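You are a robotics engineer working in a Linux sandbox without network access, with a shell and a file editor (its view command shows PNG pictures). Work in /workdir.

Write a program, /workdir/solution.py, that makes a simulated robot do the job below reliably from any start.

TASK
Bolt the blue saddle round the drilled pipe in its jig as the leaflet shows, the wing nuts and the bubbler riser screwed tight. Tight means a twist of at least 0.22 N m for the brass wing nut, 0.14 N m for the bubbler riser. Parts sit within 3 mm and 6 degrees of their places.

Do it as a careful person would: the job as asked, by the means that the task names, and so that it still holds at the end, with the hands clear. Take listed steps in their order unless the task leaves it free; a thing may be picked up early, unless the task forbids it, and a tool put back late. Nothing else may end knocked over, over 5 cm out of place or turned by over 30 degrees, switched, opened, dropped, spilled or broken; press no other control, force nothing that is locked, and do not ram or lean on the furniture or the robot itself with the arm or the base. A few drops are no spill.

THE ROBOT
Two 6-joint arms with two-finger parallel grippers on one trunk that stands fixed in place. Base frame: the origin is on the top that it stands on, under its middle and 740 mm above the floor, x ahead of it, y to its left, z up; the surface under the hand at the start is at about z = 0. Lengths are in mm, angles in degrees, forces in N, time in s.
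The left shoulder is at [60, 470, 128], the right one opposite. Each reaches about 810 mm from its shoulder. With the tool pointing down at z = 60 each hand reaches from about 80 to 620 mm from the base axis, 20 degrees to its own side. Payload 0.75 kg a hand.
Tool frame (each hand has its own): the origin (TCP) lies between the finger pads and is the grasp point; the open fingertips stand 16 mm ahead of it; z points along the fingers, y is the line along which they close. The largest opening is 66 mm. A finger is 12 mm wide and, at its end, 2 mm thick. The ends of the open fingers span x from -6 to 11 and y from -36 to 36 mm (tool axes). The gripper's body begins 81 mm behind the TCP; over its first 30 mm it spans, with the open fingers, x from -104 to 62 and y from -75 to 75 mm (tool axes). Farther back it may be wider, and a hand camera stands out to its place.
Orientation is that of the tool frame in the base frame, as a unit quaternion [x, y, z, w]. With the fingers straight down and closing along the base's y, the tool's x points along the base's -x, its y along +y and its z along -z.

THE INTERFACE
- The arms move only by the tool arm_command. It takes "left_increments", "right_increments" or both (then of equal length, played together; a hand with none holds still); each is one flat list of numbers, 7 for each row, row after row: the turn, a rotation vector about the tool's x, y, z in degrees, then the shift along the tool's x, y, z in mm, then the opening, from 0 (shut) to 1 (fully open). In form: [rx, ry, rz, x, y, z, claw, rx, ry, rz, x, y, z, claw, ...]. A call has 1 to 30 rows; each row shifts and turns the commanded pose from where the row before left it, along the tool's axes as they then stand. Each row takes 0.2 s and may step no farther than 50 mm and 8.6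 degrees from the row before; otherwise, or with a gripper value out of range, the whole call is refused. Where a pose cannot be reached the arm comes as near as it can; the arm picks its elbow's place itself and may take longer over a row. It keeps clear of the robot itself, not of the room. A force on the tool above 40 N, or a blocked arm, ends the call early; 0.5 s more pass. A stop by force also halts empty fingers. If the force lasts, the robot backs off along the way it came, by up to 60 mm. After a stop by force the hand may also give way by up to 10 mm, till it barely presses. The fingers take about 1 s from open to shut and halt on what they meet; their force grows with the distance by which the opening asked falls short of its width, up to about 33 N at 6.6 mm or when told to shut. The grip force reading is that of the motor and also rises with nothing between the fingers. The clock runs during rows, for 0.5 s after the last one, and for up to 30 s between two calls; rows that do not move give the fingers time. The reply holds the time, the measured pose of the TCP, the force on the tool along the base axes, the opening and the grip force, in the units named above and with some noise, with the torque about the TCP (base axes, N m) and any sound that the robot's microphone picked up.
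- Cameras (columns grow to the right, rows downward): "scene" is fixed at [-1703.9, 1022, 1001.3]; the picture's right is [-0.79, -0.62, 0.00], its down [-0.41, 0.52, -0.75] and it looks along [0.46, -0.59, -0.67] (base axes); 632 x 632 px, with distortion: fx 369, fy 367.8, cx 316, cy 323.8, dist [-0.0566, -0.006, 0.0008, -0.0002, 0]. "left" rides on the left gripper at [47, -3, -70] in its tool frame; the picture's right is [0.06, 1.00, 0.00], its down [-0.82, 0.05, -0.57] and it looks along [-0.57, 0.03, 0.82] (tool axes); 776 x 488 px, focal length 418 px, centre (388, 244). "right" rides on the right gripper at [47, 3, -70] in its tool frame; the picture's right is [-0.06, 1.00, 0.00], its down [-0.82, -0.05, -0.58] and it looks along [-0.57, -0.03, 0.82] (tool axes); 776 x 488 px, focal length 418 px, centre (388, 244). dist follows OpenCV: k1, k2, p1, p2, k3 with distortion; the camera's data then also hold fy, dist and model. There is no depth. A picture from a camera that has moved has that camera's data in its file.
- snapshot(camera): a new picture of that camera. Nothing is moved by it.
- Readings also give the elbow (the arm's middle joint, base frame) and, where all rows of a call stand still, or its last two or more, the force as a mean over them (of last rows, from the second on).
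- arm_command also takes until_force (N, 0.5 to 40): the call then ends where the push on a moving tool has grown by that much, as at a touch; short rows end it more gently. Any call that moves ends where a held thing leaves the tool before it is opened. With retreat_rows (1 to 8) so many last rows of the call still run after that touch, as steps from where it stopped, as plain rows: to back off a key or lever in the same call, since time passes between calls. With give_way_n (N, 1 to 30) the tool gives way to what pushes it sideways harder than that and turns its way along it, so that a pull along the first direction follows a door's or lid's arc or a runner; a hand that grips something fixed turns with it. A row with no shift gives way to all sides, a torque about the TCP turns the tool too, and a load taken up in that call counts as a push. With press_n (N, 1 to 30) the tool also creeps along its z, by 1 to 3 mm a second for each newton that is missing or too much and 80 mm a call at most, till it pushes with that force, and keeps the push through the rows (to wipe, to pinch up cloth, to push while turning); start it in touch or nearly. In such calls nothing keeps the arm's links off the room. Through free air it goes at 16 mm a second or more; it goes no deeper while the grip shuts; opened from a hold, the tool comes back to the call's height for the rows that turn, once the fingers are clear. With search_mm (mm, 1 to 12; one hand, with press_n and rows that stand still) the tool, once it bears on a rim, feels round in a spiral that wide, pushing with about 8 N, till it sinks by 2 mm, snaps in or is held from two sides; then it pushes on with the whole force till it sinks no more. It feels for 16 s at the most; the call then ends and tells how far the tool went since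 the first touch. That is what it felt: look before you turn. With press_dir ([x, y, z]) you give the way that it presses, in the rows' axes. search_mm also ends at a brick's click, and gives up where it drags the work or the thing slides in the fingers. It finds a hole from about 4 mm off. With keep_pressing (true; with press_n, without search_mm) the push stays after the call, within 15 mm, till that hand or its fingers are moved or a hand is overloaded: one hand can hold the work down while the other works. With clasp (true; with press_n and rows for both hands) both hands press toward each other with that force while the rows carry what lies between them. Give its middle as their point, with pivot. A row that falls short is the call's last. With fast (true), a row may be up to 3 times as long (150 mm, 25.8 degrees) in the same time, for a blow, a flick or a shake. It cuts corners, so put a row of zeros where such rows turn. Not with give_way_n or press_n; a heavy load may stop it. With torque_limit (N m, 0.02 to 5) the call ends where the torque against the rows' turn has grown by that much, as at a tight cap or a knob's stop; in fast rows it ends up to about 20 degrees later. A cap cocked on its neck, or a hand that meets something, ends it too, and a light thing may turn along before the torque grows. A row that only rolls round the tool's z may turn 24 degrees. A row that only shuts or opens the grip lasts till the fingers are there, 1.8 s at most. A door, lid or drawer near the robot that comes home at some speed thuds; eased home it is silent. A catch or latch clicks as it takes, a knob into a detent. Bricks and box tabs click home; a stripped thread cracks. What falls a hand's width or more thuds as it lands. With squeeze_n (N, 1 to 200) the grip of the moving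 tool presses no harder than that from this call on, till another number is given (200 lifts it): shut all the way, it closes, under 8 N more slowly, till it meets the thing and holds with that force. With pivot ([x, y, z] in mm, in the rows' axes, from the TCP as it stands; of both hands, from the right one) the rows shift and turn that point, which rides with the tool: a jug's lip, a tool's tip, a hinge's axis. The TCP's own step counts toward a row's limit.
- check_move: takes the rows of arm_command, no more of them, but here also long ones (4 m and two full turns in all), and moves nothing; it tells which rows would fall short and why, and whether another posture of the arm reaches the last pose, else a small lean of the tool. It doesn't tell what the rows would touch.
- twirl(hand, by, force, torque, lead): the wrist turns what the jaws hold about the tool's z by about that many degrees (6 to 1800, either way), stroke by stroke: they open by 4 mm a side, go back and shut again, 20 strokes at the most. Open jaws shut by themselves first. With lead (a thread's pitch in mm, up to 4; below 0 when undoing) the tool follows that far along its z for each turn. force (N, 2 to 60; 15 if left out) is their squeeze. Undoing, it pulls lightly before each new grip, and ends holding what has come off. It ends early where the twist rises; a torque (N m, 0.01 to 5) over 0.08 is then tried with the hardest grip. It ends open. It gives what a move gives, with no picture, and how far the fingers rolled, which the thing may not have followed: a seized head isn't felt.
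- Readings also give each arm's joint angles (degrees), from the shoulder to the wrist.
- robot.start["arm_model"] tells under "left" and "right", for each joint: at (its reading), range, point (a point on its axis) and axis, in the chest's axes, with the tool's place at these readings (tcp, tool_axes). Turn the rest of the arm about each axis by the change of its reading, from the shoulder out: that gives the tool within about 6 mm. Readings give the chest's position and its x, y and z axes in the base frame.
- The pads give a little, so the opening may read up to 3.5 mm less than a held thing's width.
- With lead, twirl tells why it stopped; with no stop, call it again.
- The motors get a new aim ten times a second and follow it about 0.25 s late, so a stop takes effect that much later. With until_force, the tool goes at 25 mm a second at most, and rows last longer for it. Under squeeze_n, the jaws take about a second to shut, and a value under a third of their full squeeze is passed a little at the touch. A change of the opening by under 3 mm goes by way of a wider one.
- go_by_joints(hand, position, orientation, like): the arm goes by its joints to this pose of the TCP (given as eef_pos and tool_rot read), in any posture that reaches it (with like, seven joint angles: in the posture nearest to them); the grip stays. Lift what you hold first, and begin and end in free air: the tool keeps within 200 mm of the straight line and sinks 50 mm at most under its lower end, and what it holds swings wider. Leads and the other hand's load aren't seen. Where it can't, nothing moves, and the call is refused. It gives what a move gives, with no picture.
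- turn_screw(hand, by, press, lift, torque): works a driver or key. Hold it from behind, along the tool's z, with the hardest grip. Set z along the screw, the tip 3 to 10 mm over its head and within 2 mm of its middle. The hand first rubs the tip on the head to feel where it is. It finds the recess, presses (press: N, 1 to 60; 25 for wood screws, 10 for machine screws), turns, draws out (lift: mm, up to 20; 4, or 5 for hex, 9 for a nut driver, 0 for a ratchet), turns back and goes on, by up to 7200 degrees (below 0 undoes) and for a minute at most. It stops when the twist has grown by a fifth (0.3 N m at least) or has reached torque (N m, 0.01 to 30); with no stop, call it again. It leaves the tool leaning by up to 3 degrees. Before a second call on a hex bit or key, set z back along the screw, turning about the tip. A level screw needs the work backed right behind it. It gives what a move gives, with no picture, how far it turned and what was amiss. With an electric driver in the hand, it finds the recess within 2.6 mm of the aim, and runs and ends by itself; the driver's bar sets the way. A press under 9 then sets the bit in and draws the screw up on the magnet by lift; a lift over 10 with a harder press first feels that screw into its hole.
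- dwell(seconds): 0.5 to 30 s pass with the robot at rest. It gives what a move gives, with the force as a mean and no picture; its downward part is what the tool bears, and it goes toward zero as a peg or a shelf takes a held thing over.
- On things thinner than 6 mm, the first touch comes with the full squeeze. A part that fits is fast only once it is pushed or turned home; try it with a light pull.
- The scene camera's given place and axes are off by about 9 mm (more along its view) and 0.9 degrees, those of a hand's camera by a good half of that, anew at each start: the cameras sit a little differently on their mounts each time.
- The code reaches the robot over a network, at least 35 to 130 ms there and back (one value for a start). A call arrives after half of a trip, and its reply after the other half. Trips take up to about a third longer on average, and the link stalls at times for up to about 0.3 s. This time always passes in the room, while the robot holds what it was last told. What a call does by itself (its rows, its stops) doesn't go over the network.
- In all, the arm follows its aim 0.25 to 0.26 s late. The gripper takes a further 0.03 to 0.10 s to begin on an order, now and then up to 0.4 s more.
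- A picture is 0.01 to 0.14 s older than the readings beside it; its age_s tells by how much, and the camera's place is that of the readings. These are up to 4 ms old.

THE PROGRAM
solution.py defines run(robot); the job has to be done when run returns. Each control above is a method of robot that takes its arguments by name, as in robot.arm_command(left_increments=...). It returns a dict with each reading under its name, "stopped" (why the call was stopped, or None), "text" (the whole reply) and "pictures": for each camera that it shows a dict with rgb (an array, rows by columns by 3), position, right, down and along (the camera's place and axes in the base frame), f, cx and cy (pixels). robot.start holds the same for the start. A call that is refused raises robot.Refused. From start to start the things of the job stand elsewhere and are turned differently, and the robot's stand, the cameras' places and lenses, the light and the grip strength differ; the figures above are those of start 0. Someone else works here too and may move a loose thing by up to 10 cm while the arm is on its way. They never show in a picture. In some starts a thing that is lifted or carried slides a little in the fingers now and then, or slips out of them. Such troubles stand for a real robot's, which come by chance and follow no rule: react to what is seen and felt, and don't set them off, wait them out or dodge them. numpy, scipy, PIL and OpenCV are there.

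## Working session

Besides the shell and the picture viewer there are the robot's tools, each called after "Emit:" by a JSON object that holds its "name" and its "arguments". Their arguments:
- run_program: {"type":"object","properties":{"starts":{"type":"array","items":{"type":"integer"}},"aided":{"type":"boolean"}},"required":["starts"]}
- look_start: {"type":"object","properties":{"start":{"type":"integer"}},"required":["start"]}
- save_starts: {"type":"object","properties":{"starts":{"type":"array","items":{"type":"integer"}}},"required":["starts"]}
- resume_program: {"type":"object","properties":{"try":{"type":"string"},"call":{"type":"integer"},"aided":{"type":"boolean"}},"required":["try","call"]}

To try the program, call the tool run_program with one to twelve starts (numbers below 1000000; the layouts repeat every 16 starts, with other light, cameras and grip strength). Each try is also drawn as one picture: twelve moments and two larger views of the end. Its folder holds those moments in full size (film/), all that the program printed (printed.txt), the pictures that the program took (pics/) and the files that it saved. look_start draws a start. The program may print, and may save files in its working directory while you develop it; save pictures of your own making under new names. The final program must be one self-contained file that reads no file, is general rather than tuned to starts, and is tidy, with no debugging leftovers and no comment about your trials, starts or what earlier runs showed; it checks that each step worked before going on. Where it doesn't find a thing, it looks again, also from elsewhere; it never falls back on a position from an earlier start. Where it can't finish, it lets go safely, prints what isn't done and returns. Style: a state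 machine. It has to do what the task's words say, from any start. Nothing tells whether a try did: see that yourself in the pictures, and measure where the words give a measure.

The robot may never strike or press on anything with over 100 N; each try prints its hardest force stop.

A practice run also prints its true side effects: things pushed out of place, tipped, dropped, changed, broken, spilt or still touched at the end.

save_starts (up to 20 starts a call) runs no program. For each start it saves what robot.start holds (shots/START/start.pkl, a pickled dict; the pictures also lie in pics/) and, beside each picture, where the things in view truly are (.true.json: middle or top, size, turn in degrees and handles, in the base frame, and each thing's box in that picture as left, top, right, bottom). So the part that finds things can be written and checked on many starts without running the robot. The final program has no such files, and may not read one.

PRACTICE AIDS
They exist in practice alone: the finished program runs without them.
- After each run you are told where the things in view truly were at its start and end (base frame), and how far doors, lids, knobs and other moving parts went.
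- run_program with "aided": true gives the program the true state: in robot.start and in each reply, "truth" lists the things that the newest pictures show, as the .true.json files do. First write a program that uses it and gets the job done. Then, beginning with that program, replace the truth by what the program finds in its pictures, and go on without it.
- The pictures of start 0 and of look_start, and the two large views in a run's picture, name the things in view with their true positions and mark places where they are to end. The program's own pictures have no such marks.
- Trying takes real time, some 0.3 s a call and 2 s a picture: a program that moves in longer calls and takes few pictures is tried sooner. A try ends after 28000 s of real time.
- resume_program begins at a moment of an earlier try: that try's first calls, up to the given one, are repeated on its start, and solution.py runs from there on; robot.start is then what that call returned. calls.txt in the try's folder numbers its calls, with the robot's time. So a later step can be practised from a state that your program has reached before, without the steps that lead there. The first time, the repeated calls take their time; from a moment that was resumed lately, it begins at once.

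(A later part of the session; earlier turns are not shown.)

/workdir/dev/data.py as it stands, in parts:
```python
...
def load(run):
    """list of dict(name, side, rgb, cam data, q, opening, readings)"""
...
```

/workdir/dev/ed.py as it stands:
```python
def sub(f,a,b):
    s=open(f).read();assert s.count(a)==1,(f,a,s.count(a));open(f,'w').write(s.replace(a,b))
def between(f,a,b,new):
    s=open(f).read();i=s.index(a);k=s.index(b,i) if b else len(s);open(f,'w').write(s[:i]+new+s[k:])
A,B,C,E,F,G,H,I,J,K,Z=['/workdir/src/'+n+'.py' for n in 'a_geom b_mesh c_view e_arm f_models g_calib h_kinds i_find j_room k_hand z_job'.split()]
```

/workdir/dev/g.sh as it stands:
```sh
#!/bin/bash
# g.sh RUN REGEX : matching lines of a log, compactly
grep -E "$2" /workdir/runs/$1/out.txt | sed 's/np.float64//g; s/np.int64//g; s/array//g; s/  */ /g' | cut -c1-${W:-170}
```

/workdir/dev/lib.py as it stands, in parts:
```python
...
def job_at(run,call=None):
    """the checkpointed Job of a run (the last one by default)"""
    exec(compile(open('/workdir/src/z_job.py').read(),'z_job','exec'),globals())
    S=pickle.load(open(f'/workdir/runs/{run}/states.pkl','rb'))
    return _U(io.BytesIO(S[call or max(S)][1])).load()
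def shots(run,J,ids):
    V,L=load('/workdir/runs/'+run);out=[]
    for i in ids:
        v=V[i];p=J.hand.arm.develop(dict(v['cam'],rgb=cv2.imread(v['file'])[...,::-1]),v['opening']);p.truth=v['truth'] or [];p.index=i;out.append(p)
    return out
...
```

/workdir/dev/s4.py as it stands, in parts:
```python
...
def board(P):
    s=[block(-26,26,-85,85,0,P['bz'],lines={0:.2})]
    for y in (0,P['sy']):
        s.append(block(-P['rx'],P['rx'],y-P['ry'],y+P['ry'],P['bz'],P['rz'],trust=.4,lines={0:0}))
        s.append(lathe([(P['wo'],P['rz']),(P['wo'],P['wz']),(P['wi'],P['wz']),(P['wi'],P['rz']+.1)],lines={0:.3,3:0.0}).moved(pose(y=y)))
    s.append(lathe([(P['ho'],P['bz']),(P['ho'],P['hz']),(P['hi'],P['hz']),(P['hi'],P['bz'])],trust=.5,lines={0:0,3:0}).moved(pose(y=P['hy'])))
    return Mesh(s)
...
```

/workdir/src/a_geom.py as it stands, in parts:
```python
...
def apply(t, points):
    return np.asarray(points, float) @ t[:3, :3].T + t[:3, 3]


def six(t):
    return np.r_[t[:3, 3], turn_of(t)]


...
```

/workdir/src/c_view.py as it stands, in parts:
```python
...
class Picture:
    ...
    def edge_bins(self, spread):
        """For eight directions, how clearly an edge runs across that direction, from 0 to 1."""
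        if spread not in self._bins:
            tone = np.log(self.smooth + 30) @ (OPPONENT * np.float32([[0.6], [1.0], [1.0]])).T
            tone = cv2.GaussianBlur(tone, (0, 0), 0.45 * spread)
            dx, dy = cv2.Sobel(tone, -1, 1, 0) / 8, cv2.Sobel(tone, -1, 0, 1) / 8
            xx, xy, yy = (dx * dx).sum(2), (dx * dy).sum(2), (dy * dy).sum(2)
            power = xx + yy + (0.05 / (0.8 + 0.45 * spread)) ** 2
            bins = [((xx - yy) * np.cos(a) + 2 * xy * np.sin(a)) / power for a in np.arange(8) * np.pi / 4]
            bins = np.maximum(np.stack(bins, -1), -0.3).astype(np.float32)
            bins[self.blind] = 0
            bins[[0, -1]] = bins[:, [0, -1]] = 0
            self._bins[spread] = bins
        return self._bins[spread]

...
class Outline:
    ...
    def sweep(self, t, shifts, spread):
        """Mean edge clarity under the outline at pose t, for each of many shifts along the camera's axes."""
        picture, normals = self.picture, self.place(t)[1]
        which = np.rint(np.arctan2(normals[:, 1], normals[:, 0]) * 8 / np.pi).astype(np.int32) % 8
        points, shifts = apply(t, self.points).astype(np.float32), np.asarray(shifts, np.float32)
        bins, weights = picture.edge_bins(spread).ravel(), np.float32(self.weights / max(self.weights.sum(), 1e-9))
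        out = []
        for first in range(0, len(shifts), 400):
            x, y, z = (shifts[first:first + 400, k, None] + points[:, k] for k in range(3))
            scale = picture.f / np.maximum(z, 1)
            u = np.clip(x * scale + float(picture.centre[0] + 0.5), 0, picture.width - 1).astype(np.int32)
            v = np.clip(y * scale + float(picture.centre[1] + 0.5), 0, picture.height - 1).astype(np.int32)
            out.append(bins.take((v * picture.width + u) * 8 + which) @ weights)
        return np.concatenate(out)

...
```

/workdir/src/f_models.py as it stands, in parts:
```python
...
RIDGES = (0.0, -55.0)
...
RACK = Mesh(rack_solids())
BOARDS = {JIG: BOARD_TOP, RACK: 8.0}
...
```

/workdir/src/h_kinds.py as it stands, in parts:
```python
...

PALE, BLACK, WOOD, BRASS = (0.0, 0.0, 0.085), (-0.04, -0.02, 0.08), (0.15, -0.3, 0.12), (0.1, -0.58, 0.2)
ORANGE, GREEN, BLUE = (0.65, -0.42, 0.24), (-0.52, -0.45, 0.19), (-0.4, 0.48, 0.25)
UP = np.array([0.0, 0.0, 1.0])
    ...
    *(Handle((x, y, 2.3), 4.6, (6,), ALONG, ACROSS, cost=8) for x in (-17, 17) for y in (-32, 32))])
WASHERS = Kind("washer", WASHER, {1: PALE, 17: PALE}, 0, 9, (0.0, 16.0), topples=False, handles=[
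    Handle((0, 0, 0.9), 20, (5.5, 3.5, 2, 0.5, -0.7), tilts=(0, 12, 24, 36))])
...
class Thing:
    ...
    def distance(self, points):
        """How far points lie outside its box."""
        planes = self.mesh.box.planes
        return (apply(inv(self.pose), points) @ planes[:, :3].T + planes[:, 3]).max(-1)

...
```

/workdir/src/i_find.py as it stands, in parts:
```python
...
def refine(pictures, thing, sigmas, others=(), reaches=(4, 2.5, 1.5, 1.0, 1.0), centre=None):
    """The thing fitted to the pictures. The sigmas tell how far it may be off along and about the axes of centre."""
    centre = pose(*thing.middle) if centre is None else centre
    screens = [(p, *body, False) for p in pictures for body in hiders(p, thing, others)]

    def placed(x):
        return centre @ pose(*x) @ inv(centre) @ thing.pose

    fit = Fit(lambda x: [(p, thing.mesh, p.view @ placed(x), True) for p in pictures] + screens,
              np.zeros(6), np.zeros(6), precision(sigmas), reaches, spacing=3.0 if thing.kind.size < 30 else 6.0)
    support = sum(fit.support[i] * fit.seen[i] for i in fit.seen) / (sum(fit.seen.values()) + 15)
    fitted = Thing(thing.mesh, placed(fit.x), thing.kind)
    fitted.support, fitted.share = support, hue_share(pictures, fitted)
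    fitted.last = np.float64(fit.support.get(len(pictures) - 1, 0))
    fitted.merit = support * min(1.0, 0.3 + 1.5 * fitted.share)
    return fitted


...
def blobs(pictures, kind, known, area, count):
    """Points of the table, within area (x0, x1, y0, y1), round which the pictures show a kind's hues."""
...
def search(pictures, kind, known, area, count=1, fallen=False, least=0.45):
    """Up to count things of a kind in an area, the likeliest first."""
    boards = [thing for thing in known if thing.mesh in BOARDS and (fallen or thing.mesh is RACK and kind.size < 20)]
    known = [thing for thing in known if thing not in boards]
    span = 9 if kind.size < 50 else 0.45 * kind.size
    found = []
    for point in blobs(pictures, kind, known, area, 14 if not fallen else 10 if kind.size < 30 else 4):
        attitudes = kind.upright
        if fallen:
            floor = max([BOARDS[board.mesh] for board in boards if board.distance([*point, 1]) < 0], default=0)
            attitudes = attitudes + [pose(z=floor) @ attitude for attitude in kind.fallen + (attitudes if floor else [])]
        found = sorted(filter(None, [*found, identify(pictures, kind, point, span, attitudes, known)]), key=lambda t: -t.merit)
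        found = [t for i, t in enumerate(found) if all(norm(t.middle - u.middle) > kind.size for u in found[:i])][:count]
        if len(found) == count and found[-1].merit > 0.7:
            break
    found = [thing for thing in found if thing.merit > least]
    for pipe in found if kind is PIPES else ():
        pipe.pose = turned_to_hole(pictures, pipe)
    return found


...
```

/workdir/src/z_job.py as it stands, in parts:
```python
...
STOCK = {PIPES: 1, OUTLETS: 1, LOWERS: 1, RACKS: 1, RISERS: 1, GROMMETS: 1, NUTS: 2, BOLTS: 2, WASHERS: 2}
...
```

```bash
cd /workdir; ls shots | tr '\n' ' '; echo; ls runs/024_start25 | head -20; ls runs/024_start25/pics | wc -l; cat dev/wrap.py; cat dev/data.py; cat dev/t68.py; for r in 016_start3 016_start4 016_start6 016_start7 020_start1 020_start3 022_start8 023_start21 024_start37 024_start25; do echo $r $(ls runs/$r/pics | wc -l); done
```

```text
0 1 10 11 12 13 14 15 2 3 4 5 6 7 8 9 
calls.txt
film
film.png
fits.pkl
log.pkl
out.txt
pics
printed.txt
solution.py
states.pkl
336


# ======== dev wrapper
import pickle, contextlib, traceback, io, base64, zlib, sys, time as _time
np.set_printoptions(suppress=True, linewidth=200, precision=2)
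class Log:
    def __init__(s,r): s.r=r; s.start=r.start; s.log=[('start',{},s.strip(r.start))]; s.Refused=r.Refused; s.n=0; s.shots=0; s.fits=[]; s.states={}; s.last_truth=r.start.get('truth') or []
    def strip(s,d): return {k:({c:{a:b for a,b in p.items() if a!='rgb'} for c,p in v.items()} if k=='pictures' else v) for k,v in d.items()}
    def __getattr__(s,n):
        if n.startswith('__'): raise AttributeError(n)
        def f(**kw):
            s.n+=1
            d=getattr(s.r,n)(**kw); s.log.append((n,kw,s.strip(d))); s.shots+=n=='snapshot'
            if d.get('truth'): s.last_truth=d['truth']
            if d.get('stopped') or 'out of reach' in d['text'] or d.get('sound') or d.get('sounds'): print('   !',s.n,d.get('stopped'),[l for l in d['text'].split('\n') if not l.startswith(('left_','right_','chest','time'))])
            return d
        return f
_look=Arm.look
def _look2(s):
    p=_look(s);p.index=LOG.shots-1;return p
Arm.look=_look2
_refine=refine
def refine(pictures,thing,*a,**k):
    r=_refine(pictures,thing,*a,**k)
    LOG.fits.append((thing.kind.name,[(getattr(p,'index',-1),p.view@r.pose,p.view@thing.pose) for p in pictures],r.merit,r.pose));return r
def _shared():
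    out={k:v for k,v in globals().items() if isinstance(v,(Mesh,Kind))}
    return {**out,'LOG':LOG}
class _P(pickle.Pickler):
    def persistent_id(s,o):
        if isinstance(o,(Mesh,Kind,Log)): return next((('g',k) for k,v in _shared().items() if v is o),None)
        if isinstance(o,type) and globals().get(o.__name__) is o and o.__module__==Arm.__module__: return ('g',o.__name__)
        if isinstance(o,Picture): return ('g','_nothing')
_nothing=None
class _U(pickle.Unpickler):
    def persistent_load(s,k): return globals()[k[1]]
def checkpoint(name,obj):
    b=io.BytesIO();_P(b).dump(obj);LOG.states[CALL0+LOG.n]=(name,b.getvalue());print(f'== {name} @ call {CALL0+LOG.n} shot {LOG.shots}')
def restored():
    return _U(io.BytesIO(zlib.decompress(base64.b64decode(STATE)))).load()
def truth(name):
    return [(o['centre'],o['yaw'],o['tilt'],o['foot_top_z']) for o in LOG.last_truth if o['name'].endswith(name)]
CALL0=globals().get('CALL0',0);STATE=globals().get('STATE')
_body=globals().get('body') or run
def run(robot):
    robot=Log(robot);globals()['LOG']=robot;t0=_time.process_time()
    try:
        with open('out.txt','w') as f, contextlib.redirect_stdout(f):
            try: _body(robot)
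            except Exception: traceback.print_exc(file=f); print('CRASH',traceback.format_exc()[-200:])
    finally:
        pickle.dump(robot.log,open('log.pkl','wb'));pickle.dump(robot.fits,open('fits.pkl','wb'));pickle.dump(robot.states,open('states.pkl','wb'))
    print(''.join(open('out.txt').readlines()[-2:])[-300:],'cpu',round(_time.process_time()-t0))
import pickle,glob,cv2,numpy as np,json
def load(run):
    """list of dict(name, side, rgb, cam data, q, opening, readings)"""
    d=glob.glob(f'/workdir/runs/{run:03d}_*')[0] if isinstance(run,int) else run
    log=pickle.load(open(d+'/log.pkl','rb'))
    files=sorted(f for f in glob.glob(d+'/pics/*.png')+glob.glob(d+'/shots/*.png') if not f.split('/')[-1].startswith('000_'))
    out=[];last=log[0][2];k=0
    files=sorted(files,key=lambda f:int(f.split('/')[-1].split('_')[0]));ns=sum(n=='snapshot' for n,_,_ in log);files=files[len(files)-ns:]
    for n,kw,r in log[1:]:
        if n=='snapshot':
            side=kw['camera'];c=r['pictures'][side]
            out.append(dict(file=files[k],side=side,cam=c,read=last,truth=r.get('truth'),q=np.delete(last[side+'_joint angles'],2),opening=last[side+'_opening']));k+=1
        elif 'right_eef_pos' in r: last=r
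    return out,log
def camT(c):
    T=np.eye(4);T[:3,:3]=np.array([c['right'],c['down'],c['along']]).T
    u,_,v=np.linalg.svd(T[:3,:3]);T[:3,:3]=u@v;T[:3,3]=c['position'];return T
from lib import *
import lib,time
run='024_start25'
for call,ids in ((49,range(20)),(347,range(85,98))):
    J=job_at(run,call);P=shots(run,J,ids)
    R=[t for t in J.hand.things if t.kind is RACKS][0]
    R=Thing(RACK,pose(*R.pose[:2,3],rz=yaw_of(R.pose)),RACKS)
    for p in P:
        if not best_views([p],R,[],1): continue
        f=refine([p],R,(8,8,0.01,0.01,0.01,3),(),(8,6,4,2.5,1.5,1,1))
        w=[refine([p],Thing(WASHER,f.pose@pose(0,y,16),WASHERS),(2,2,0.01,0.01,0.01,0.01)) for y in RIDGES]
        print(p.index,p.q_read.round(),round(norm(p.camera[:3,3]-R.middle)),six(f.pose)[[0,1,5]],round(f.merit,2),[(round(float(t.support),2),round(t.share,2)) for t in w])
    known=[t for t in J.hand.things if t.kind is not WASHERS or t.seat is not None]
    kn=[t for t in known if t.mesh not in BOARDS]
    B=blobs(P,WASHERS,kn,lib.BENCH,14);print(np.array(B).tolist())
    for b in B:
        if norm(b-[330,70])<60:
            t=identify(P,WASHERS,b,9,WASHERS.upright,kn);print(b,t.middle,t.support,t.share,[p.index for p in best_views(P,t,kn,3)])
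V,L=load('/workdir/runs/'+run)
print([v['cam'].get('age_s') for v in V[:22]])
016_start3 126
016_start4 82
016_start6 88
016_start7 88
020_start1 414
020_start3 234
022_start8 228
023_start21 434
024_start37 422
024_start25 336
```

```bash
cd /workdir; cat src/e_arm.py src/j_room.py
```

```text
# ---------------------------------------------------------------- the arm

FULL_OPENING, FINGERTIP, PAD_X = 66.0, 16.0, 2.5
DOWN = np.diag([-1.0, 1.0, -1.0, 1.0])


class Trouble(Exception):
    """A step did not work out."""


def finger_solids(opening):
    """Both fingers in the tool frame: the tapered blades first, then their knuckles."""
    blades, knuckles = [], []
    for side in (-1, 1):
        rings = []
        for z, back, front, inner, outer in ((-42.0, -22.6, 20.1, 5.9, 27.4), (15.95, -1.2, 8.9, -0.1, 1.3)):
            y0, y1 = sorted(side * (opening / 2 + y) for y in (inner, outer))
            rings.append([(back, y0, z), (front, y0, z), (front, y1, z), (back, y1, z)])
        blades.append(Solid(rings, lines={0: 0.0}))
        knuckles.append(block(-25, 25.5, side * (opening / 2 + 6), side * (opening / 2 + 45), -55, -42, trust=0))
    return blades + knuckles


@cache
def hand_solids(opening):
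    """The fingers, their slides, the camera, the gripper's body and the wrist."""
    return finger_solids(opening) + [
        block(-25, 25.5, -opening / 2 - 45, opening / 2 + 45, -81, -55), block(35, 80, -24, 24, -110, -56),
        block(-35, 62, -75, 75, -130, -81), block(-104, 62, -32, 32, -160, -81), block(-45, 45, -45, 45, -250, -160)]


class Arm:
    """The right arm. Poses given to it and taken from it are true ones: the calibration is applied here.

    The joints stick, so each is commanded past its goal by a lead that depends on the way it moves.
    """

    def __init__(self, robot):
        self.robot = robot
        self.offsets, self.mount, self.base = np.zeros(6), CAMERA_MOUNT, np.eye(4)
        camera = self.camera_as_read(robot.start["pictures"]["right"])
        self.bias = (camera @ inv(CAMERA_MOUNT))[:3, 3] - robot.start["right_eef_pos"]
        self.take(robot.start)
        self.command, self.claw = self.read, self.opening
        self.learned = np.zeros((2, 6))

    @staticmethod
    def camera_as_read(data):
        u, _, v = np.linalg.svd(np.array([data["right"], data["down"], data["along"]], float).T)
        return frame(data["position"], u @ v)

    def take(self, reply):
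        self.reply = reply
        self.read = frame(self.bias + reply["right_eef_pos"], Rotation.from_quat(reply["right_tool_rot"]).as_matrix())
        self.opening = reply["right_opening"]

    @property
    def q(self):
        return joints_for(self.read) + self.offsets

    @property
    def tool(self):
        return self.base @ forward(self.q)

    def joints(self, tool):
        return joints_for(inv(self.base) @ tool)

    def look(self):
        data = self.robot.snapshot(camera="right")["pictures"]["right"]
        self.read = self.camera_as_read(data) @ inv(CAMERA_MOUNT)
        return self.develop(data, self.opening)

    def develop(self, data, opening):
        picture = Picture(data)
        picture.q_read = joints_for(self.camera_as_read(data) @ inv(CAMERA_MOUNT))
        picture.opening = opening
        self.register(picture)
        return picture

    def register(self, picture, margin=4):
        """Give the picture its true pose and mark what the fingers cover."""
        picture.tool = self.base @ forward(picture.q_read + self.offsets)
        picture.camera = picture.tool @ self.mount
        picture.view = inv(picture.camera)
        mask = np.zeros(picture.blind.shape, np.uint8)
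        for solid in finger_solids(picture.opening):
            corners = picture.project(apply(inv(self.mount), solid.rings.reshape(-1, 3)))
            cv2.fillConvexPoly(mask, cv2.convexHull(np.rint(corners).astype(np.int32)), 1)
        picture.set_blind(cv2.dilate(mask, cv2.getStructuringElement(cv2.MORPH_ELLIPSE, (2 * margin + 1,) * 2)) > 0)

    def lead(self, q, way):
        reach = (306 * np.sin(np.radians(q[1] + 11.3)) + FOREARM * np.sin(np.radians(q[1] + q[2]))) / 100
        rising = np.array([0.2, 0.0, 0.2, 0.05, 0.05, 0.2]) + self.learned[1]
        falling = np.array([-0.2, min(-0.4, 0.6 - 0.45 * reach), -0.65, -0.05, -0.05, -0.2]) + self.learned[0]
        return np.where(way > 0, rising, falling)

    def path(self, start, goal, step, swing):
        """Evenly spaced poses up to goal; the roll goes the way that stays within the wrist's range."""
        tip = swing_to(start[:3, 2], goal[:3, 2])
        roll = yaw_of((turn(tip) @ start[:3, :3]).T @ goal[:3, :3])
        wrist = joints_for(goal)[5] - joints_for(start)[5]
        roll = wrist + wrap(roll - wrist)
        shift = goal[:3, 3] - start[:3, 3]
        count = max(1, int(np.ceil(max(norm(shift) / step, np.hypot(norm(tip), roll) / swing))))
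        return [frame(start[:3, 3] + k * shift, turn(k * tip) @ start[:3, :3] @ turn([0, 0, k * roll]))
                for k in np.arange(1, count + 1) / count]

    def arc(self, start, goal, step, swing):
        """Poses up to goal with all joints turning evenly."""
        a, b = self.joints(start), self.joints(goal)
        count = 1 + int(max(1.2 * norm(goal[:3, 3] - start[:3, 3]) / step, norm((b - a) * [1, 1, 1, 1, 1, 0.4]) / swing))
        return [self.base @ forward(a + k * (b - a)) for k in np.arange(1, count + 1) / count]

    def strain(self, tool):
        """How awkward a pose is for the arm; infinite if it cannot be held."""
        q = self.joints(tool)
        span = norm(tool[:3, 3] - HAND * tool[:3, 2] - SHOULDER)
        if span > 600 or q[4] < 12 or (q < JOINT_LOW + 4).any() or (q > JOINT_HIGH - 4).any():
            return np.inf
        return (max(span - 550, 0) / 25) ** 2 + (q[5] / 170) ** 4

    def send(self, commands, claw=None, hold=0, **options):
        """Play commanded poses, given as they would be read."""
        self.claw = self.claw if claw is None else claw
        grip = float(np.clip(self.claw / FULL_OPENING, 0, 1))
        longer = 3 if options.get("fast") else 1
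        rows = []
        for command in commands:
            step = six(inv(self.command) @ command)
            pieces = int(max(norm(step[:3]) / 49.0, norm(step[3:]) / 8.4) / longer) + 1
            for k in range(pieces, 0, -1):
                step = six(inv(self.command) @ command) / k
                step = np.r_[step[:3].round(1), step[3:].round(2)]
                rows.append([*step[3:], *step[:3], grip])
                self.command = self.command @ pose(*step)
        rows += [[0.0] * 6 + [grip]] * hold
        for first in range(0, len(rows), 30):
            self.take(self.robot.arm_command(
                right_increments=[float(v) for row in rows[first:first + 30] for v in row], **options))
            if self.reply["stopped"] or "out of reach" in self.reply["text"]:
                self.command = self.read
                return False
        return True

    def follow(self, poses, claw=None, hold=0, learn=True, slack=0.12, **options):
        """Go through true poses, leading each joint by its friction."""
        at, aim = self.q, joints_for(self.command) + self.offsets
        way, turned_at, commands = np.zeros(6), at, []
        for target in poses:
            q = self.joints(target)
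            moving = np.abs(q - at) > slack
            turned_at = np.where(moving & (np.sign(q - at) != way), at, turned_at)
            way, at = np.where(moving, np.sign(q - at), way), np.where(moving, q, at)
            aim = np.where(moving, q + self.lead(q, way), aim)
            commands.append(forward(np.clip(aim - self.offsets, JOINT_LOW + 0.5, JOINT_HIGH - 0.5)))
        done = self.send(commands, claw, hold, **options)
        if done and learn:
            for j in np.flatnonzero(np.abs(at - turned_at) > 0.6):
                miss = np.clip(at[j] - self.q[j], -0.6, 0.6)
                self.learned[:, j] += miss * np.where([way[j] < 0, way[j] > 0], 0.5, 0.15)
            self.learned = np.clip(self.learned, -1.2, 1.2)
        return done

    def move(self, *goals, step=40.0, swing=7.5, **how):
        poses, start = [], self.tool
        for goal in goals:
            poses += self.path(start, goal, step, swing)
            start = goal
        return self.follow(poses, **how)

    def levers(self, point):
        """Where a point of the tool is, and how it goes for each degree of the three big joints."""
        q = self.q
        return slopes(lambda big: apply(self.base @ forward(np.r_[big, q[3:]]), point), q[:3])

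    def idle(self):
        """The command under which none of the three big joints is about to slip."""
        q = self.q
        return np.r_[(q + (self.lead(q, 1) + self.lead(q, -1)) / 2)[:3], (joints_for(self.command) + self.offsets)[3:]]

    def creep(self, change, rows=2, **options):
        """Turn some joints by a little, while the others stay stuck where they are."""
        q, way = self.q, np.sign(change)
        aim = joints_for(self.command) + self.offsets
        edge = q + self.lead(q, way) - 0.08 * way
        aim = np.where(way, way * np.maximum(way * aim, way * edge) + change, self.idle())
        step = gap(forward(aim - self.offsets), self.command)
        return self.send([nudged(self.command, step * np.sqrt(k / rows)) for k in range(1, rows + 1)], **options)

    def line_up(self, point, target, above, within, height=0.8, tries=16):
        """Creep until a point of the tool stands above a target, such that the shoulder alone can take it there."""
        for _ in range(tries):
            at, levers = self.levers(point)
            shear = np.eye(3)
            shear[:2, 2] = -levers[:2, 1] / levers[2, 1]
            miss, levers = shear @ (target - at) + [0, 0, above], shear @ levers
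            if norm(miss[:2]) < within and abs(miss[2]) < height:
                return True
            change = np.zeros(6)
            change[[0, 2]] = np.linalg.solve(levers[:2, ::2], miss[:2])
            change[[0, 2]] *= np.abs(change[[0, 2]]) * norm(levers[:2, ::2].T) > 0.65 * within
            rise = miss[2] - levers[2] @ change[:3]
            change[1] = rise / levers[2, 1] * (abs(rise) > 0.7 * height)
            if not self.creep(np.sign(change) * np.clip(0.8 * np.abs(change), 0.05, 1.0)):
                break
        return False

    def sink(self, depth, point, **options):
        """Lower a point of the tool by turning the shoulder alone."""
        return self.creep(np.eye(6)[1] * (0.08 - depth / self.levers(point)[1][2, 1]), 2 + int(abs(depth) / 2), **options)

    def resync(self, command=None):
        """Give the command outright, since the robot may have changed it. For free air only."""
        self.command = forward(self.idle() - self.offsets) if command is None else command
        try:
            self.take(self.robot.go_by_joints(
                hand="right", position=(self.command[:3, 3] - self.bias).tolist(), like=self.reply["right_joint angles"],
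                orientation=Rotation.from_matrix(self.command[:3, :3]).as_quat().tolist()))
        except self.robot.Refused:
            print('  refused resync')  #dbg
            self.command = self.read if command is None else command
# ---------------------------------------------------------------- keeping clear of things

CRUISE, HOVER, TOUCH = 100.0, 50.0, 1.5


class Space:
    """The room that some things and the table leave free. The table may be touched."""

    def __init__(self, things):
        self.points = np.concatenate([apply(thing.pose, thing.mesh.cloud) for thing in things]).astype(np.float32).T.copy()

    def gaps(self, tool, solids):
        """For each solid that rides with the tool, its distance from the nearest thing or the table, 20 at most."""
        view, out = inv(tool).astype(np.float32), []
        points = view[:3, :3] @ self.points + view[:3, 3:]
        points = points.compress((np.abs(points[:2]) < 150).all(0), 1)
        for solid in solids:
            near = points.compress(((points > solid.bounds[0] - 20) & (points < solid.bounds[1] + 20)).all(0), 1)
            out.append(min((solid.planes[:, :3] @ near + solid.planes[:, 3:]).max(0).min(initial=20),
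                           (solid.rings @ tool[2, :3]).min() + tool[2, 3] + TOUCH))
        return np.array(out)

    def crowding(self, tool, opening):
        """A cost that grows as the hand nears things. The blades of the fingers may come closest."""
        gaps = self.gaps(tool, hand_solids(opening))
        blades, rest = gaps[:2].min(), gaps[2:].min()
        if blades < 0.3 or rest < 5:
            return np.inf
        return (max(4 - blades, 0) / 2) ** 2 + (max(18 - rest, 0) / 6) ** 2


def raised(arm, tool, height):
    """The pose lifted by height, and drawn in as far as the arm's reach then demands."""
    inward = unit(SHOULDER[:2] - tool[:2, 3])
    for drawn in np.arange(0, 200, 10) if height > 0 else ():
        lifted = pose(*drawn * inward, height) @ tool
        if arm.strain(lifted) < 4:
            return lifted
    return tool


def route(arm, space, goal, solids):
    """The lowest way to a pose that passes well clear of all things."""
    start = arm.tool
    corners = np.concatenate([solid.rings.reshape(-1, 3) for solid in solids])
    floor = CRUISE if norm(goal[:2, 3] - start[:2, 3]) > 60 else 0
    best = (-np.inf, None)
    for level in np.arange(floor, 290, 20):
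        ends = [raised(arm, t, level - apply(t, corners)[:, 2].min()) for t in (start, goal)]
        across = arm.arc(*ends, 42, 7.5)
        least = min(space.gaps(t, solids).min() for t in [ends[0], *across])
        if least > best[0]:
            best = least, arm.path(start, ends[0], 30, 7.5) + across + across[-1:] + arm.path(ends[1], goal, 25, 7.5)
        if least > 18:
            break
    if best[0] < 3:
        raise Trouble("there is no free way")
    return best[1]


def helix(arm, axis, hold, wrists, heights):
    """Tool poses that keep a held part on an upright axis, for some angles of the wrist and heights of the part."""
    zero = arm.joints(axis @ inv(hold))[5]
    return [axis @ pose(z=z, rz=zero - wrist) @ inv(hold) for wrist, z in np.broadcast(wrists, heights)]


# ---------------------------------------------------------------- choosing grips

def awkwardness(arm, tool, back):
    """How badly a pose suits the arm, and the pose from which it is approached."""
    lean = lean_of(tool @ DOWN)
    return arm.strain(tool) + 0.5 * arm.strain(back) + (lean / 22) ** 2 if lean < 65 else np.inf


def choose_grip(arm, space, thing, grips, leaving):
    """The grip, if any, that best suits the place where a thing is and the cost of leaving it elsewhere."""
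    itself = Space([thing])

    def reach(grip):
        tool = thing.pose @ grip.tool
        return grip.cost + awkwardness(arm, tool, tool @ pose(z=-HOVER))

    def room(grip):
        tool = thing.pose @ grip.tool
        return np.inf if itself.gaps(tool, hand_solids(grip.width + 3)).min() < 0.2 else space.crowding(tool, grip.opening)

    def way(grip):
        return sum(space.crowding(thing.pose @ grip.tool @ pose(z=-back), grip.opening) for back in (20, HOVER))

    def key(grip):
        yaw, tilt, roll, _ = grip.angles
        return grip.handle, grip.pad[2], yaw % (thing.kind.period or 15), tilt, roll

    alike = {key(grip): grip for grip in grips}
    leave = cache(lambda k: leaving(alike[k]))
    grip, cost = cheapest(grips, reach, room, way, lambda grip: leave(key(grip)))
    print('  grip', thing.kind.name, round(cost, 1), grip and (grip.point, grip.pad, grip.angles))  #dbg
    return grip


def choose_goal(arm, space, goals, grip, hold, penalty=lambda goal: 0):
    """Of some poses for a held part, the one at which the hand best lets go, and its cost."""
    return cheapest(goals, penalty, lambda goal: awkwardness(arm, goal @ inv(hold), pose(z=HOVER) @ goal @ inv(hold)),
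                    lambda goal: space.crowding(pose(z=0.5) @ goal @ inv(hold), grip.width + 6))


LEANS = np.array([pose(rx=roll) @ pose(ry=tilt) @ DOWN for roll, tilt in grid(about(48, 12), about(60, 6))])


def choose_rest(arm, space, kind, spot, grip, hold):
    """The pose at which to let go of a part on the table so that it settles most nearly upright, and its cost."""
    attitudes = LEANS @ hold
    ups = attitudes[:, 2, :3]
    rests = kind.settled(ups)
    falls = angle_between(ups, rests)
    costs = angle_between(rests, UP) / 3 + (falls / 10) ** 2 + (angle_between(LEANS[:, :3, 2], -UP) / 22) ** 2
    corners = apply(inv(hold), np.concatenate([solid.rings.reshape(-1, 3) for solid in hand_solids(grip.width + 6)[2:]]))
    clear = (ups @ corners.T).min(1) > (ups @ kind.mesh.points.T).min(1) + 4
    sure = angle_between(kind.settled(unit(ups + 0.4 * (ups - rests))), rests) < 10
    penalties, goals = {}, []
    for i in sorted(np.flatnonzero(clear & sure), key=lambda i: costs[i])[:3]:
        place = kind.grounded(attitudes[i] @ pose(0, 0, 0, *unit(swing_to(rests[i], ups[i])) * min(falls[i], 3)))
        for yaw in range(0, 360, 45):
            goals.append(pose(*spot, rz=yaw) @ place)
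            penalties[id(goals[-1])] = costs[i]
    return choose_goal(arm, space, goals, grip, hold, lambda goal: penalties[id(goal)])
```

```bash
cd /workdir/dev; cat > reg.py <<'EOF'
from lib import *
import lib,time,sys
RUNS=sys.argv[2:] or ('016_start3','016_start4','016_start6','016_start7','020_start1','022_start8','023_start21','024_start37','024_start25')
only=sys.argv[1].split(',') if len(sys.argv)>1 and sys.argv[1]!='all' else None
for run in RUNS:
    S=pickle.load(open(f'/workdir/runs/{run}/states.pkl','rb'));J=job_at(run,min(S))
    n=int([l for l in open(f'/workdir/runs/{run}/out.txt') if l.startswith('== choose')][0].split()[-1])
    P=shots(run,J,range(n));print('#',run,n)
    old=J.hand.things[:]
    for k in lib.STOCK:
        if only and k.name.split()[-1] not in only: continue
        order=list(lib.STOCK);known=[t for t in old if t.kind is None or t.kind in order and order.index(t.kind)<order.index(k)]
        t0=time.time();F=search(P,k,known,lib.BENCH,lib.STOCK[k])
        print('  ',k.name,[(six(t.pose)[[0,1,2,5]].round(1).tolist(),round(float(t.merit),2),round(t.share,2)) for t in F],round(time.time()-t0,1))
EOF
python3 reg.py washer,board
```

```text
# 016_start3 20
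   washer board [([356.5, 81.8, -1.7, -96.6], 0.84, 0.76)] 43.6
   washer [([301.6, 88.3, 14.4, -0.2], 0.72, 0.49), ([355.9, 80.5, 15.5, 0.8], 0.48, 0.28)] 36.8
# 016_start4 20
   washer board [([354.6, 117.0, -2.7, -87.5], 0.86, 0.67)] 1.7
   washer [([299.0, 113.6, 14.6, -0.6], 0.64, 0.64), ([354.1, 116.0, 14.2, 0.4], 0.63, 0.55)] 3.5
# 016_start6 20
   washer board [([429.1, 55.4, -0.4, -111.9], 0.92, 0.81)] 1.7
   washer [([429.0, 54.7, 16.2, 0.7], 0.83, 0.69), ([378.1, 75.3, 16.1, 0.8], 0.81, 0.67)] 1.7
# 016_start7 20
   washer board [([287.2, 22.3, -0.6, -54.2], 0.82, 0.8)] 3.9
   washer [([287.9, 23.4, 14.5, 1.0], 0.78, 0.46), ([242.8, -9.3, 14.8, 0.5], 0.5, 0.37)] 9.7
# 020_start1 20
   washer board [([200.9, 120.3, -1.4, -94.5], 0.79, 0.84)] 1.5
   washer [([146.0, 125.7, 15.0, -0.7], 0.85, 0.68), ([200.9, 121.1, 14.9, -1.1], 0.81, 0.72)] 1.8
# 022_start8 20
   washer board [([207.8, 20.9, -1.2, -123.9], 0.81, 0.79)] 1.7
   washer [([162.1, 51.5, 15.7, 0.4], 0.78, 0.46), ([207.6, 20.8, 15.8, 0.5], 0.77, 0.4)] 4.0
# 023_start21 20
   washer board [([346.1, 100.2, -1.3, -93.7], 0.9, 0.65)] 1.5
   washer [([291.0, 103.4, 15.5, 0.4], 0.8, 0.49), ([346.2, 99.9, 15.2, 0.4], 0.8, 0.51)] 3.3
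# 024_start37 20
   washer board [([345.1, 97.8, -0.7, -93.7], 0.86, 0.58)] 1.6
   washer [] 2.9
# 024_start25 20
   washer board [([357.2, 75.2, -4.6, -76.6], 0.8, 0.72)] 1.6
   washer [([302.6, 60.6, 14.4, -0.4], 0.56, 0.38)] 3.6
```

```bash
cd /workdir/dev; python3 - <<'EOF'
from ed import *
sub(H,'''PALE, BLACK, WOOD, BRASS = (0.0, 0.0, 0.085), (-0.04, -0.02, 0.08), (0.15, -0.3, 0.12), (0.1, -0.58, 0.2)
ORANGE, GREEN, BLUE = (0.65, -0.42, 0.24), (-0.52, -0.45, 0.19), (-0.4, 0.48, 0.25)''',
'''PALE, STEEL, BLACK, WOOD = (0.0, 0.0, 0.085), (0.04, -0.06, 0.1), (-0.04, -0.02, 0.08), (0.15, -0.3, 0.12)
BRASS, ORANGE, GREEN, BLUE = (0.1, -0.58, 0.2), (0.65, -0.42, 0.24), (-0.52, -0.45, 0.19), (-0.4, 0.48, 0.25)''')
sub(H,'{1: PALE, 17: PALE}','{1: STEEL, 17: STEEL}')
sub(I,'''    boards = [thing for thing in known if thing.mesh in BOARDS and (fallen or thing.mesh is RACK and kind.size < 20)]
    known = [thing for thing in known if thing not in boards]
    span = 9 if kind.size < 50 else 0.45 * kind.size
    found = []
    for point in blobs(pictures, kind, known, area, 14 if not fallen else 10 if kind.size < 30 else 4):
''','''    boards = [thing for thing in known if thing.mesh in BOARDS and (fallen or thing.mesh is RACK and kind.size < 20)]
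    known = [thing for thing in known if thing not in boards]
    ridges = [apply(board.pose, (0, y, 0))[:2] for board in boards if board.mesh is RACK and kind is WASHERS for y in RIDGES]
    points = [point for point in ridges if area[0] < point[0] < area[1] and area[2] < point[1] < area[3]
              and all(thing.distance([*point, 17]) > 5 for thing in known)]
    points += blobs(pictures, kind, known, area, 14 if not fallen else 10 if kind.size < 30 else 4)
    span = 9 if kind.size < 50 else 0.45 * kind.size
    found = []
    for point in points:
''')
EOF
python3 reg.py washer
```

```text
# 016_start3 20
   washer [([301.6, 88.3, 14.4, -0.9], 0.72, 0.74), ([355.8, 80.4, 15.6, 0.9], 0.65, 0.64)] 37.9
# 016_start4 20
   washer [([299.0, 113.7, 14.5, -0.5], 0.64, 0.81), ([354.2, 116.0, 14.2, 0.4], 0.63, 0.84)] 3.9
# 016_start6 20
   washer [([429.0, 54.7, 16.2, 0.7], 0.82, 0.72), ([378.1, 75.4, 16.1, 0.8], 0.81, 0.72)] 1.8
# 016_start7 20
   washer [([287.9, 23.4, 14.5, 1.1], 0.78, 0.76), ([242.8, -9.3, 14.8, 0.5], 0.59, 0.76)] 4.3
# 020_start1 20
   washer [([146.0, 125.7, 14.9, -0.5], 0.85, 0.77), ([200.9, 121.1, 14.9, -1.1], 0.81, 0.81)] 1.7
# 022_start8 20
   washer [([207.6, 20.8, 15.8, 0.5], 0.86, 0.74), ([162.1, 51.5, 15.6, 0.4], 0.8, 0.77)] 1.8
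# 023_start21 20
   washer [([346.2, 99.9, 15.2, 0.3], 0.8, 0.75), ([291.0, 103.4, 15.4, 0.2], 0.79, 0.76)] 1.9
# 024_start37 20
   washer [([289.8, 101.3, 15.4, 0.4], 0.74, 0.57), ([344.9, 97.7, 15.2, -0.3], 0.68, 0.51)] 3.6
# 024_start25 20
   washer [([302.6, 60.5, 14.4, -0.5], 0.64, 0.71), ([354.7, 69.2, 16.6, 2.1], 0.64, 0.63)] 3.6
```

```bash
cd /workdir/dev; python3 reg.py washer 016_start4 016_start3; ps aux --sort=-%cpu | head -5; free -m
```

```text
# 016_start4 20
   washer [([299.0, 113.7, 14.5, -0.5], 0.64, 0.81), ([354.2, 116.0, 14.2, 0.4], 0.63, 0.84)] 8.3
# 016_start3 20
   washer [([301.6, 88.3, 14.4, -0.9], 0.72, 0.74), ([355.8, 80.4, 15.6, 0.9], 0.65, 0.64)] 4.0
USER       PID %CPU %MEM    VSZ   RSS TTY      STAT START   TIME COMMAND
root         1  0.3  0.3  68440 13688 ?        S<Ll 16:46   1:15 /process_api --firecracker-init --addr 0.0.0.0:2024 --max-ws-buffer-size 32768 --block-local-connections --log-vsock-port 5002 --control-vsock-port 5001 --listen-vsock-port 2024 --tcp-readiness-only --auth-required
root      5676  0.2  0.0      0     0 ?        I    23:28   0:00 [kdamond.0]
root        41  0.1  0.0      0     0 ?        SN   16:46   0:45 [khugepaged]
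               total        used        free      shared  buff/cache   available
Mem:            3991         349        3505          13         357        3642
Swap:              0           0           0
```

```bash
cd /workdir/dev; python3 - <<'EOF'
from ed import *
sub(C,'''how clearly an edge runs across that direction, from 0 to 1."""''','''how clearly an edge runs across that direction, in percent."""''')
sub(C,"bins = np.maximum(np.stack(bins, -1), -0.3).astype(np.float32)","bins = np.rint(100 * np.maximum(np.stack(bins, -1), -0.3)).astype(np.int8)")
sub(C,"np.float32(self.weights / max(self.weights.sum(), 1e-9))","np.float32(self.weights / max(100 * self.weights.sum(), 1e-9))")
EOF
time python3 reg.py all 2>&1 | sed 's/np.float64//g; s/  */ /g'
```

```text
# 016_start3 20
 hole 0.53 [0. 0. 0. 4. 0. 0.]
 pipe [([428.5, -201.4, 24.5, 91.0], 0.81, 0.68)] 5.8
 saddle outlet [([477.5, -470.8, 0.3, 173.8], 0.8, 0.85)] 1.2
 lower saddle half [([176.1, -72.1, -1.6, 35.0], 0.8, 0.88)] 1.0
 washer board [([356.5, 81.8, -1.7, -96.6], 0.84, 0.76)] 1.8
 bubbler riser [([152.2, -170.7, -0.2, 0.9], 0.62, 0.69)] 2.4
 grommet [([266.1, -27.3, 0.8, 0.2], 0.76, 0.77)] 0.8
 wing nut [([330.4, -423.6, 0.3, 2.9], 0.8, 0.75), ([428.3, -359.1, -0.0, 50.4], 0.79, 0.74)] 1.5
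 bolt [([375.0, -45.5, -0.9, 50.5], 0.59, 0.57), ([155.8, 45.4, -1.4, 17.4], 0.56, 0.73)] 2.2
 washer [([301.6, 88.3, 14.4, -0.9], 0.72, 0.74), ([355.8, 80.4, 15.6, 0.9], 0.65, 0.64)] 2.4
# 016_start4 20
 hole 0.57 [ 0. 0. 0. 4. -0. 0.]
 pipe [([418.8, -180.5, 24.5, 88.6], 0.74, 0.83)] 1.4
 saddle outlet [([505.7, -519.9, -1.5, 174.6], 0.62, 0.89)] 3.8
 lower saddle half [([151.0, -138.1, -0.6, 151.3], 0.83, 0.89)] 0.4
 washer board [([354.6, 117.0, -2.7, -87.5], 0.86, 0.67)] 0.8
 bubbler riser [([354.8, -497.2, -0.8, 3.4], 0.64, 0.74)] 1.8
 grommet [([162.6, 105.3, -1.2, -0.1], 0.68, 0.8)] 1.9
 wing nut [([185.5, -473.5, 0.1, 136.9], 0.79, 0.71), ([205.4, -240.9, -0.4, 164.1], 0.76, 0.72)] 0.9
 bolt [([352.9, -444.4, -0.7, 7.7], 0.67, 0.75), ([375.4, 18.6, -1.5, 5.2], 0.58, 0.66)] 1.6
 washer [([299.0, 113.7, 14.5, -0.5], 0.64, 0.81), ([354.2, 116.0, 14.2, 0.4], 0.63, 0.84)] 2.1
# 016_start6 20
 hole 0.53 [ 0. 0. 0. 2. -0. 0.]
 pipe [([408.0, -191.0, 24.3, 79.4], 0.87, 0.89)] 1.4
 saddle outlet [([446.2, -423.9, -1.0, 26.2], 0.85, 0.88)] 1.3
 lower saddle half [([195.9, 20.4, -0.7, 14.5], 0.85, 0.91)] 0.4
 washer board [([429.1, 55.4, -0.4, -111.9], 0.92, 0.81)] 0.8
 bubbler riser [([207.1, -425.3, -0.6, 1.3], 0.69, 0.7)] 2.5
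 grommet [([204.2, -175.9, -0.9, -3.0], 0.77, 0.9)] 0.7
 wing nut [([114.1, -283.3, -0.6, 155.7], 0.84, 0.62), ([232.4, -485.2, -0.8, 61.0], 0.77, 0.73)] 1.0
 bolt [([202.5, -269.2, -1.4, 34.2], 0.83, 0.7), ([486.4, -170.7, -1.1, 50.4], 0.76, 0.67)] 0.7
 washer [([429.0, 54.7, 16.2, 0.7], 0.82, 0.72), ([378.1, 75.4, 16.1, 0.8], 0.81, 0.72)] 1.2
# 016_start7 20
 hole 0.63 [ 0. 0. 0. 2. -0. 0.]
 pipe [([378.1, -189.3, 24.0, 90.1], 0.89, 0.7)] 1.3
 saddle outlet [([193.9, -429.6, -0.6, 59.3], 0.7, 0.81)] 3.6
 lower saddle half [([73.5, -244.1, -0.6, 24.0], 0.88, 0.88)] 0.8
 washer board [([287.2, 22.3, -0.6, -54.2], 0.82, 0.8)] 2.4
 bubbler riser [([310.2, -308.5, -0.6, -1.0], 0.68, 0.67)] 2.0
 grommet [([146.1, 55.1, -1.7, -3.2], 0.79, 0.82)] 0.9
 wing nut [([256.7, -591.3, -1.0, 64.9], 0.71, 0.73), ([296.0, -418.4, 1.4, 137.4], 0.61, 0.72)] 2.9
 bolt [([144.4, -215.9, -1.3, 8.3], 0.79, 0.72), ([308.7, -72.0, -1.9, 3.9], 0.75, 0.78)] 0.7
 washer [([287.9, 23.4, 14.5, 1.1], 0.78, 0.76), ([242.8, -9.3, 14.8, 0.5], 0.59, 0.76)] 2.4
# 020_start1 20
 hole 0.66 [ 0. 0. 0. 4. -0. -0.]
 pipe [([414.9, -258.3, 23.8, 70.3], 0.86, 0.84)] 1.2
 saddle outlet [([395.3, -476.8, -1.1, 75.2], 0.68, 0.87)] 2.9
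 lower saddle half [([134.5, -17.0, -0.9, 5.0], 0.78, 0.84)] 0.4
 washer board [([200.9, 120.3, -1.4, -94.5], 0.79, 0.84)] 0.7
 bubbler riser [([179.9, -305.4, -0.2, -3.7], 0.66, 0.87)] 1.7
 grommet [([201.5, -72.8, -0.2, -1.5], 0.69, 0.89)] 2.6
 wing nut [([91.6, -230.3, -0.3, 75.7], 0.73, 0.7), ([311.5, -366.7, -0.5, 51.4], 0.67, 0.71)] 2.6
 bolt [([339.4, 64.8, -1.8, 18.6], 0.73, 0.83), ([345.3, 101.3, -1.1, 18.8], 0.65, 0.79)] 1.4
 washer [([146.0, 125.7, 14.9, -0.5], 0.85, 0.77), ([200.9, 121.1, 14.9, -1.1], 0.81, 0.81)] 0.9
# 022_start8 20
 hole 0.58 [ 0. 0. 0. 2. 0. -0.]
 pipe [([448.6, -171.8, 23.6, 107.5], 0.85, 0.65)] 1.3
 saddle outlet [([161.3, -337.8, -0.8, 80.0], 0.72, 0.87)] 0.7
 lower saddle half [([376.9, 2.3, -1.5, 103.0], 0.63, 0.85)] 1.3
 washer board [([207.8, 20.9, -1.2, -123.9], 0.81, 0.79)] 0.9
 bubbler riser [([439.0, -387.2, -0.5, 2.8], 0.71, 0.78)] 0.8
 grommet [([461.8, 93.7, -0.8, -0.7], 0.74, 0.87)] 0.9
 wing nut [([419.0, -464.1, -0.2, 154.8], 0.74, 0.74), ([194.1, -445.3, -0.4, -6.4], 0.72, 0.78)] 1.1
 bolt [([484.6, -314.3, -1.2, 12.4], 0.78, 0.71), ([480.0, -4.3, -1.7, -8.6], 0.65, 0.76)] 2.7
 washer [([207.6, 20.8, 15.8, 0.5], 0.86, 0.74), ([162.1, 51.5, 15.6, 0.4], 0.8, 0.77)] 1.3
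# 023_start21 20
 hole 0.57 [ 0. 0. 0. 2. -0. -0.]
 pipe [([424.6, -100.9, 23.9, 88.1], 0.92, 0.84)] 1.6
 saddle outlet [([111.6, -264.8, -0.5, 23.9], 0.84, 0.89)] 1.5
 lower saddle half [([164.3, -41.4, -0.9, -0.4], 0.88, 0.9)] 0.4
 washer board [([346.1, 100.2, -1.3, -93.7], 0.9, 0.65)] 0.8
 bubbler riser [([451.7, -435.7, 0.0, -3.0], 0.71, 0.9)] 1.1
 grommet [([69.9, -607.8, 0.2, 0.2], 0.56, 0.48)] 3.1
 wing nut [([346.3, -358.3, -0.3, 23.1], 0.87, 0.7), ([376.8, -231.0, -0.4, 97.5], 0.82, 0.51)] 1.7
 bolt [([182.8, -183.3, -1.4, 37.4], 0.78, 0.85), ([296.7, 40.7, -1.2, 5.6], 0.68, 0.76)] 2.0
 washer [([346.2, 99.9, 15.2, 0.3], 0.8, 0.75), ([291.0, 103.4, 15.4, 0.2], 0.79, 0.76)] 1.0
# 024_start37 20
 hole 0.43 [ 0. 0. 0. 2. 0. -0.]
 pipe [([423.3, -102.9, 24.6, 88.0], 0.82, 0.86)] 1.4
 saddle outlet [([110.7, -266.4, -0.9, 24.0], 0.85, 0.85)] 1.2
 lower saddle half [([163.5, -43.1, -1.0, -0.3], 0.89, 0.87)] 0.4
 washer board [([345.1, 97.8, -0.7, -93.7], 0.86, 0.58)] 0.8
 bubbler riser [([450.6, -437.4, -0.3, -2.0], 0.76, 0.59)] 1.0
 grommet [] 2.2
 wing nut [([345.0, -360.1, -0.3, 22.7], 0.84, 0.71)] 2.7
 bolt [([181.7, -185.3, -1.5, -15.8], 0.8, 0.59), ([295.7, 38.7, -1.2, 1.5], 0.62, 0.54)] 1.5
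 washer [([289.8, 101.3, 15.4, 0.4], 0.74, 0.57), ([344.9, 97.7, 15.2, -0.3], 0.68, 0.51)] 2.0
# 024_start25 20
 hole 0.61 [0. 0. 0. 0. 0. 0.]
 pipe [([431.4, -467.3, 12.5, 100.2], 0.77, 0.77)] 1.2
 saddle outlet [([72.8, -315.2, 4.0, 11.6], 0.55, 0.88)] 4.1
 lower saddle half [([171.7, -68.7, -0.8, 17.0], 0.76, 0.89)] 0.4
 washer board [([357.2, 75.2, -4.6, -76.6], 0.8, 0.72)] 0.8
 bubbler riser [([253.2, -337.7, -0.4, 6.0], 0.72, 0.63)] 1.0
 grommet [([101.8, 33.0, -0.4, -1.2], 0.71, 0.81)] 1.0
 wing nut [([196.2, -429.9, -0.2, 170.7], 0.72, 0.76), ([314.5, -482.2, -0.3, 60.2], 0.59, 0.73)] 3.2
 bolt [([408.8, -88.9, -1.1, 19.0], 0.76, 0.75), ([480.8, -49.9, 2.2, -2.8], 0.58, 0.79)] 1.8
 washer [([302.6, 60.5, 14.4, -0.5], 0.64, 0.71), ([354.7, 69.2, 16.6, 2.1], 0.64, 0.63)] 2.1
real	2m17.993s
user	2m39.447s
sys	0m9.:00s
```

```bash
cd /workdir; W=150 dev/g.sh 023_start21 'grommet|TROUBLE|  pick ' | tail -60
```

```text
 pick 16 True 0.23 0.24 [ 0.94 3.76 -1.56 15.72 -0.82 0.43]
TROUBLE the grommet is not where it was
>> recover grommet 552.4
>> choose grommet 555.0
== choose grommet @ call 402 shot 127
>> fetch grommet 555.0
>> find grommet 555.0
 hint grommet [ 167.5 -744.75 17.17 -116.67 25.38 14.14] 119 0.37
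 found grommet []
 hint grommet [ 87.95 -602.75 3.74 -35.34 -22.98 101.45] 37 0.35
 found grommet []
 hint grommet [ 201.19 -745.08 16.48 -111.06 48.59 27.7 ] 119 0.33
 found grommet []
 found grommet [(([ 75.74, -600.39, 7.69, -0.01, -0.01, 0.31]), (0.56))]
>> fetch grommet 642.0
 grip grommet 2.4 (([ 0. , 0. , 17.5]), ([ 2.5, 0. , 11.5]), ((285), (24), (0), (0)))
 pick 16 True 0.19 0.19 [-0.62 -2.47 0.04 -0.12 0.01 -0.35]
TROUBLE the grommet is not where it was
>> recover grommet 652.1
>> choose grommet 654.7
== choose grommet @ call 471 shot 153
>> fetch grommet 654.7
>> find grommet 654.7
 hint grommet [ 162.59 -745.23 15.97 -113.6 36.86 22.46] 118 0.4
 found grommet []
 hint grommet [ 89.92 -607.33 4.93 -55.59 -15.32 100.18] 50 0.35
 found grommet []
 hint grommet [ 175.49 -745.37 16.1 -117.48 11.74 4.51] 118 0.35
 found grommet []
 found grommet [(([ 75.94, -600.67, 7.7 , -0. , -0. , 0.16]), (0.6))]
>> fetch grommet 742.0
 grip grommet 2.4 (([ 0. , 0. , 17.5]), ([ 2.5, 0. , 11.5]), ((285), (24), (0), (0)))
 pick 16 True 0.22 0.23 [-0.95 1.19 -0.19 0.29 0.06 -0.54]
TROUBLE the grommet is not where it was
>> recover grommet 752.3
>> choose grommet 754.9
== choose grommet @ call 540 shot 179
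>> fetch grommet 754.9
>> find grommet 754.9
 hint grommet [ 162.7 -745.59 15.63 -113.97 35.33 23.62] 118 0.38
 found grommet []
 hint grommet [ 178.8 -745.15 16.71 -112.48 38.02 22.13] 117 0.37
 found grommet []
 hint grommet [ 86.84 -605.88 4.09 -39.92 -7.98 113.86] 34 0.36
 found grommet []
 found grommet []
 hint grommet [ 76.1 -610.9 3.51 -31.92 22.61 51.71] 38 0.62
 found grommet []
 hint grommet [436.38 103.37 21.82 -33.76 150.36 -3.6 ] 154 0.43
 found grommet [(([434.88, 106.16, 1.91, -29.63, 46.92, -62.7 ]), 53, (0.73))]
>> fetch grommet 879.5
 grip grommet inf None
 grip grommet 24.7 (([ 0. , 0. , 17.5]), ([ 2.5, 0. , 11.5]), ((-83.86158186404718), (78.0), (0.0), (0.0)))
 pick 16 True 0.73 0.76 [-0.08 -0.6 0.72 -0.64 0.81 0.38]
 pick 2 True 0.72 0.73 [ 0.26 0.03 -0.44 -1.75 -0.39 -1.3 ]
>> set_down grommet 899.0
>> choose grommet 914.4
== choose grommet @ call 642 shot 214
>> give_up grommet 914.4
Not done: grommet, saddle outlet, washer, washer, wing nut, wing nut, bubbler riser - the grommet is not where it was
```

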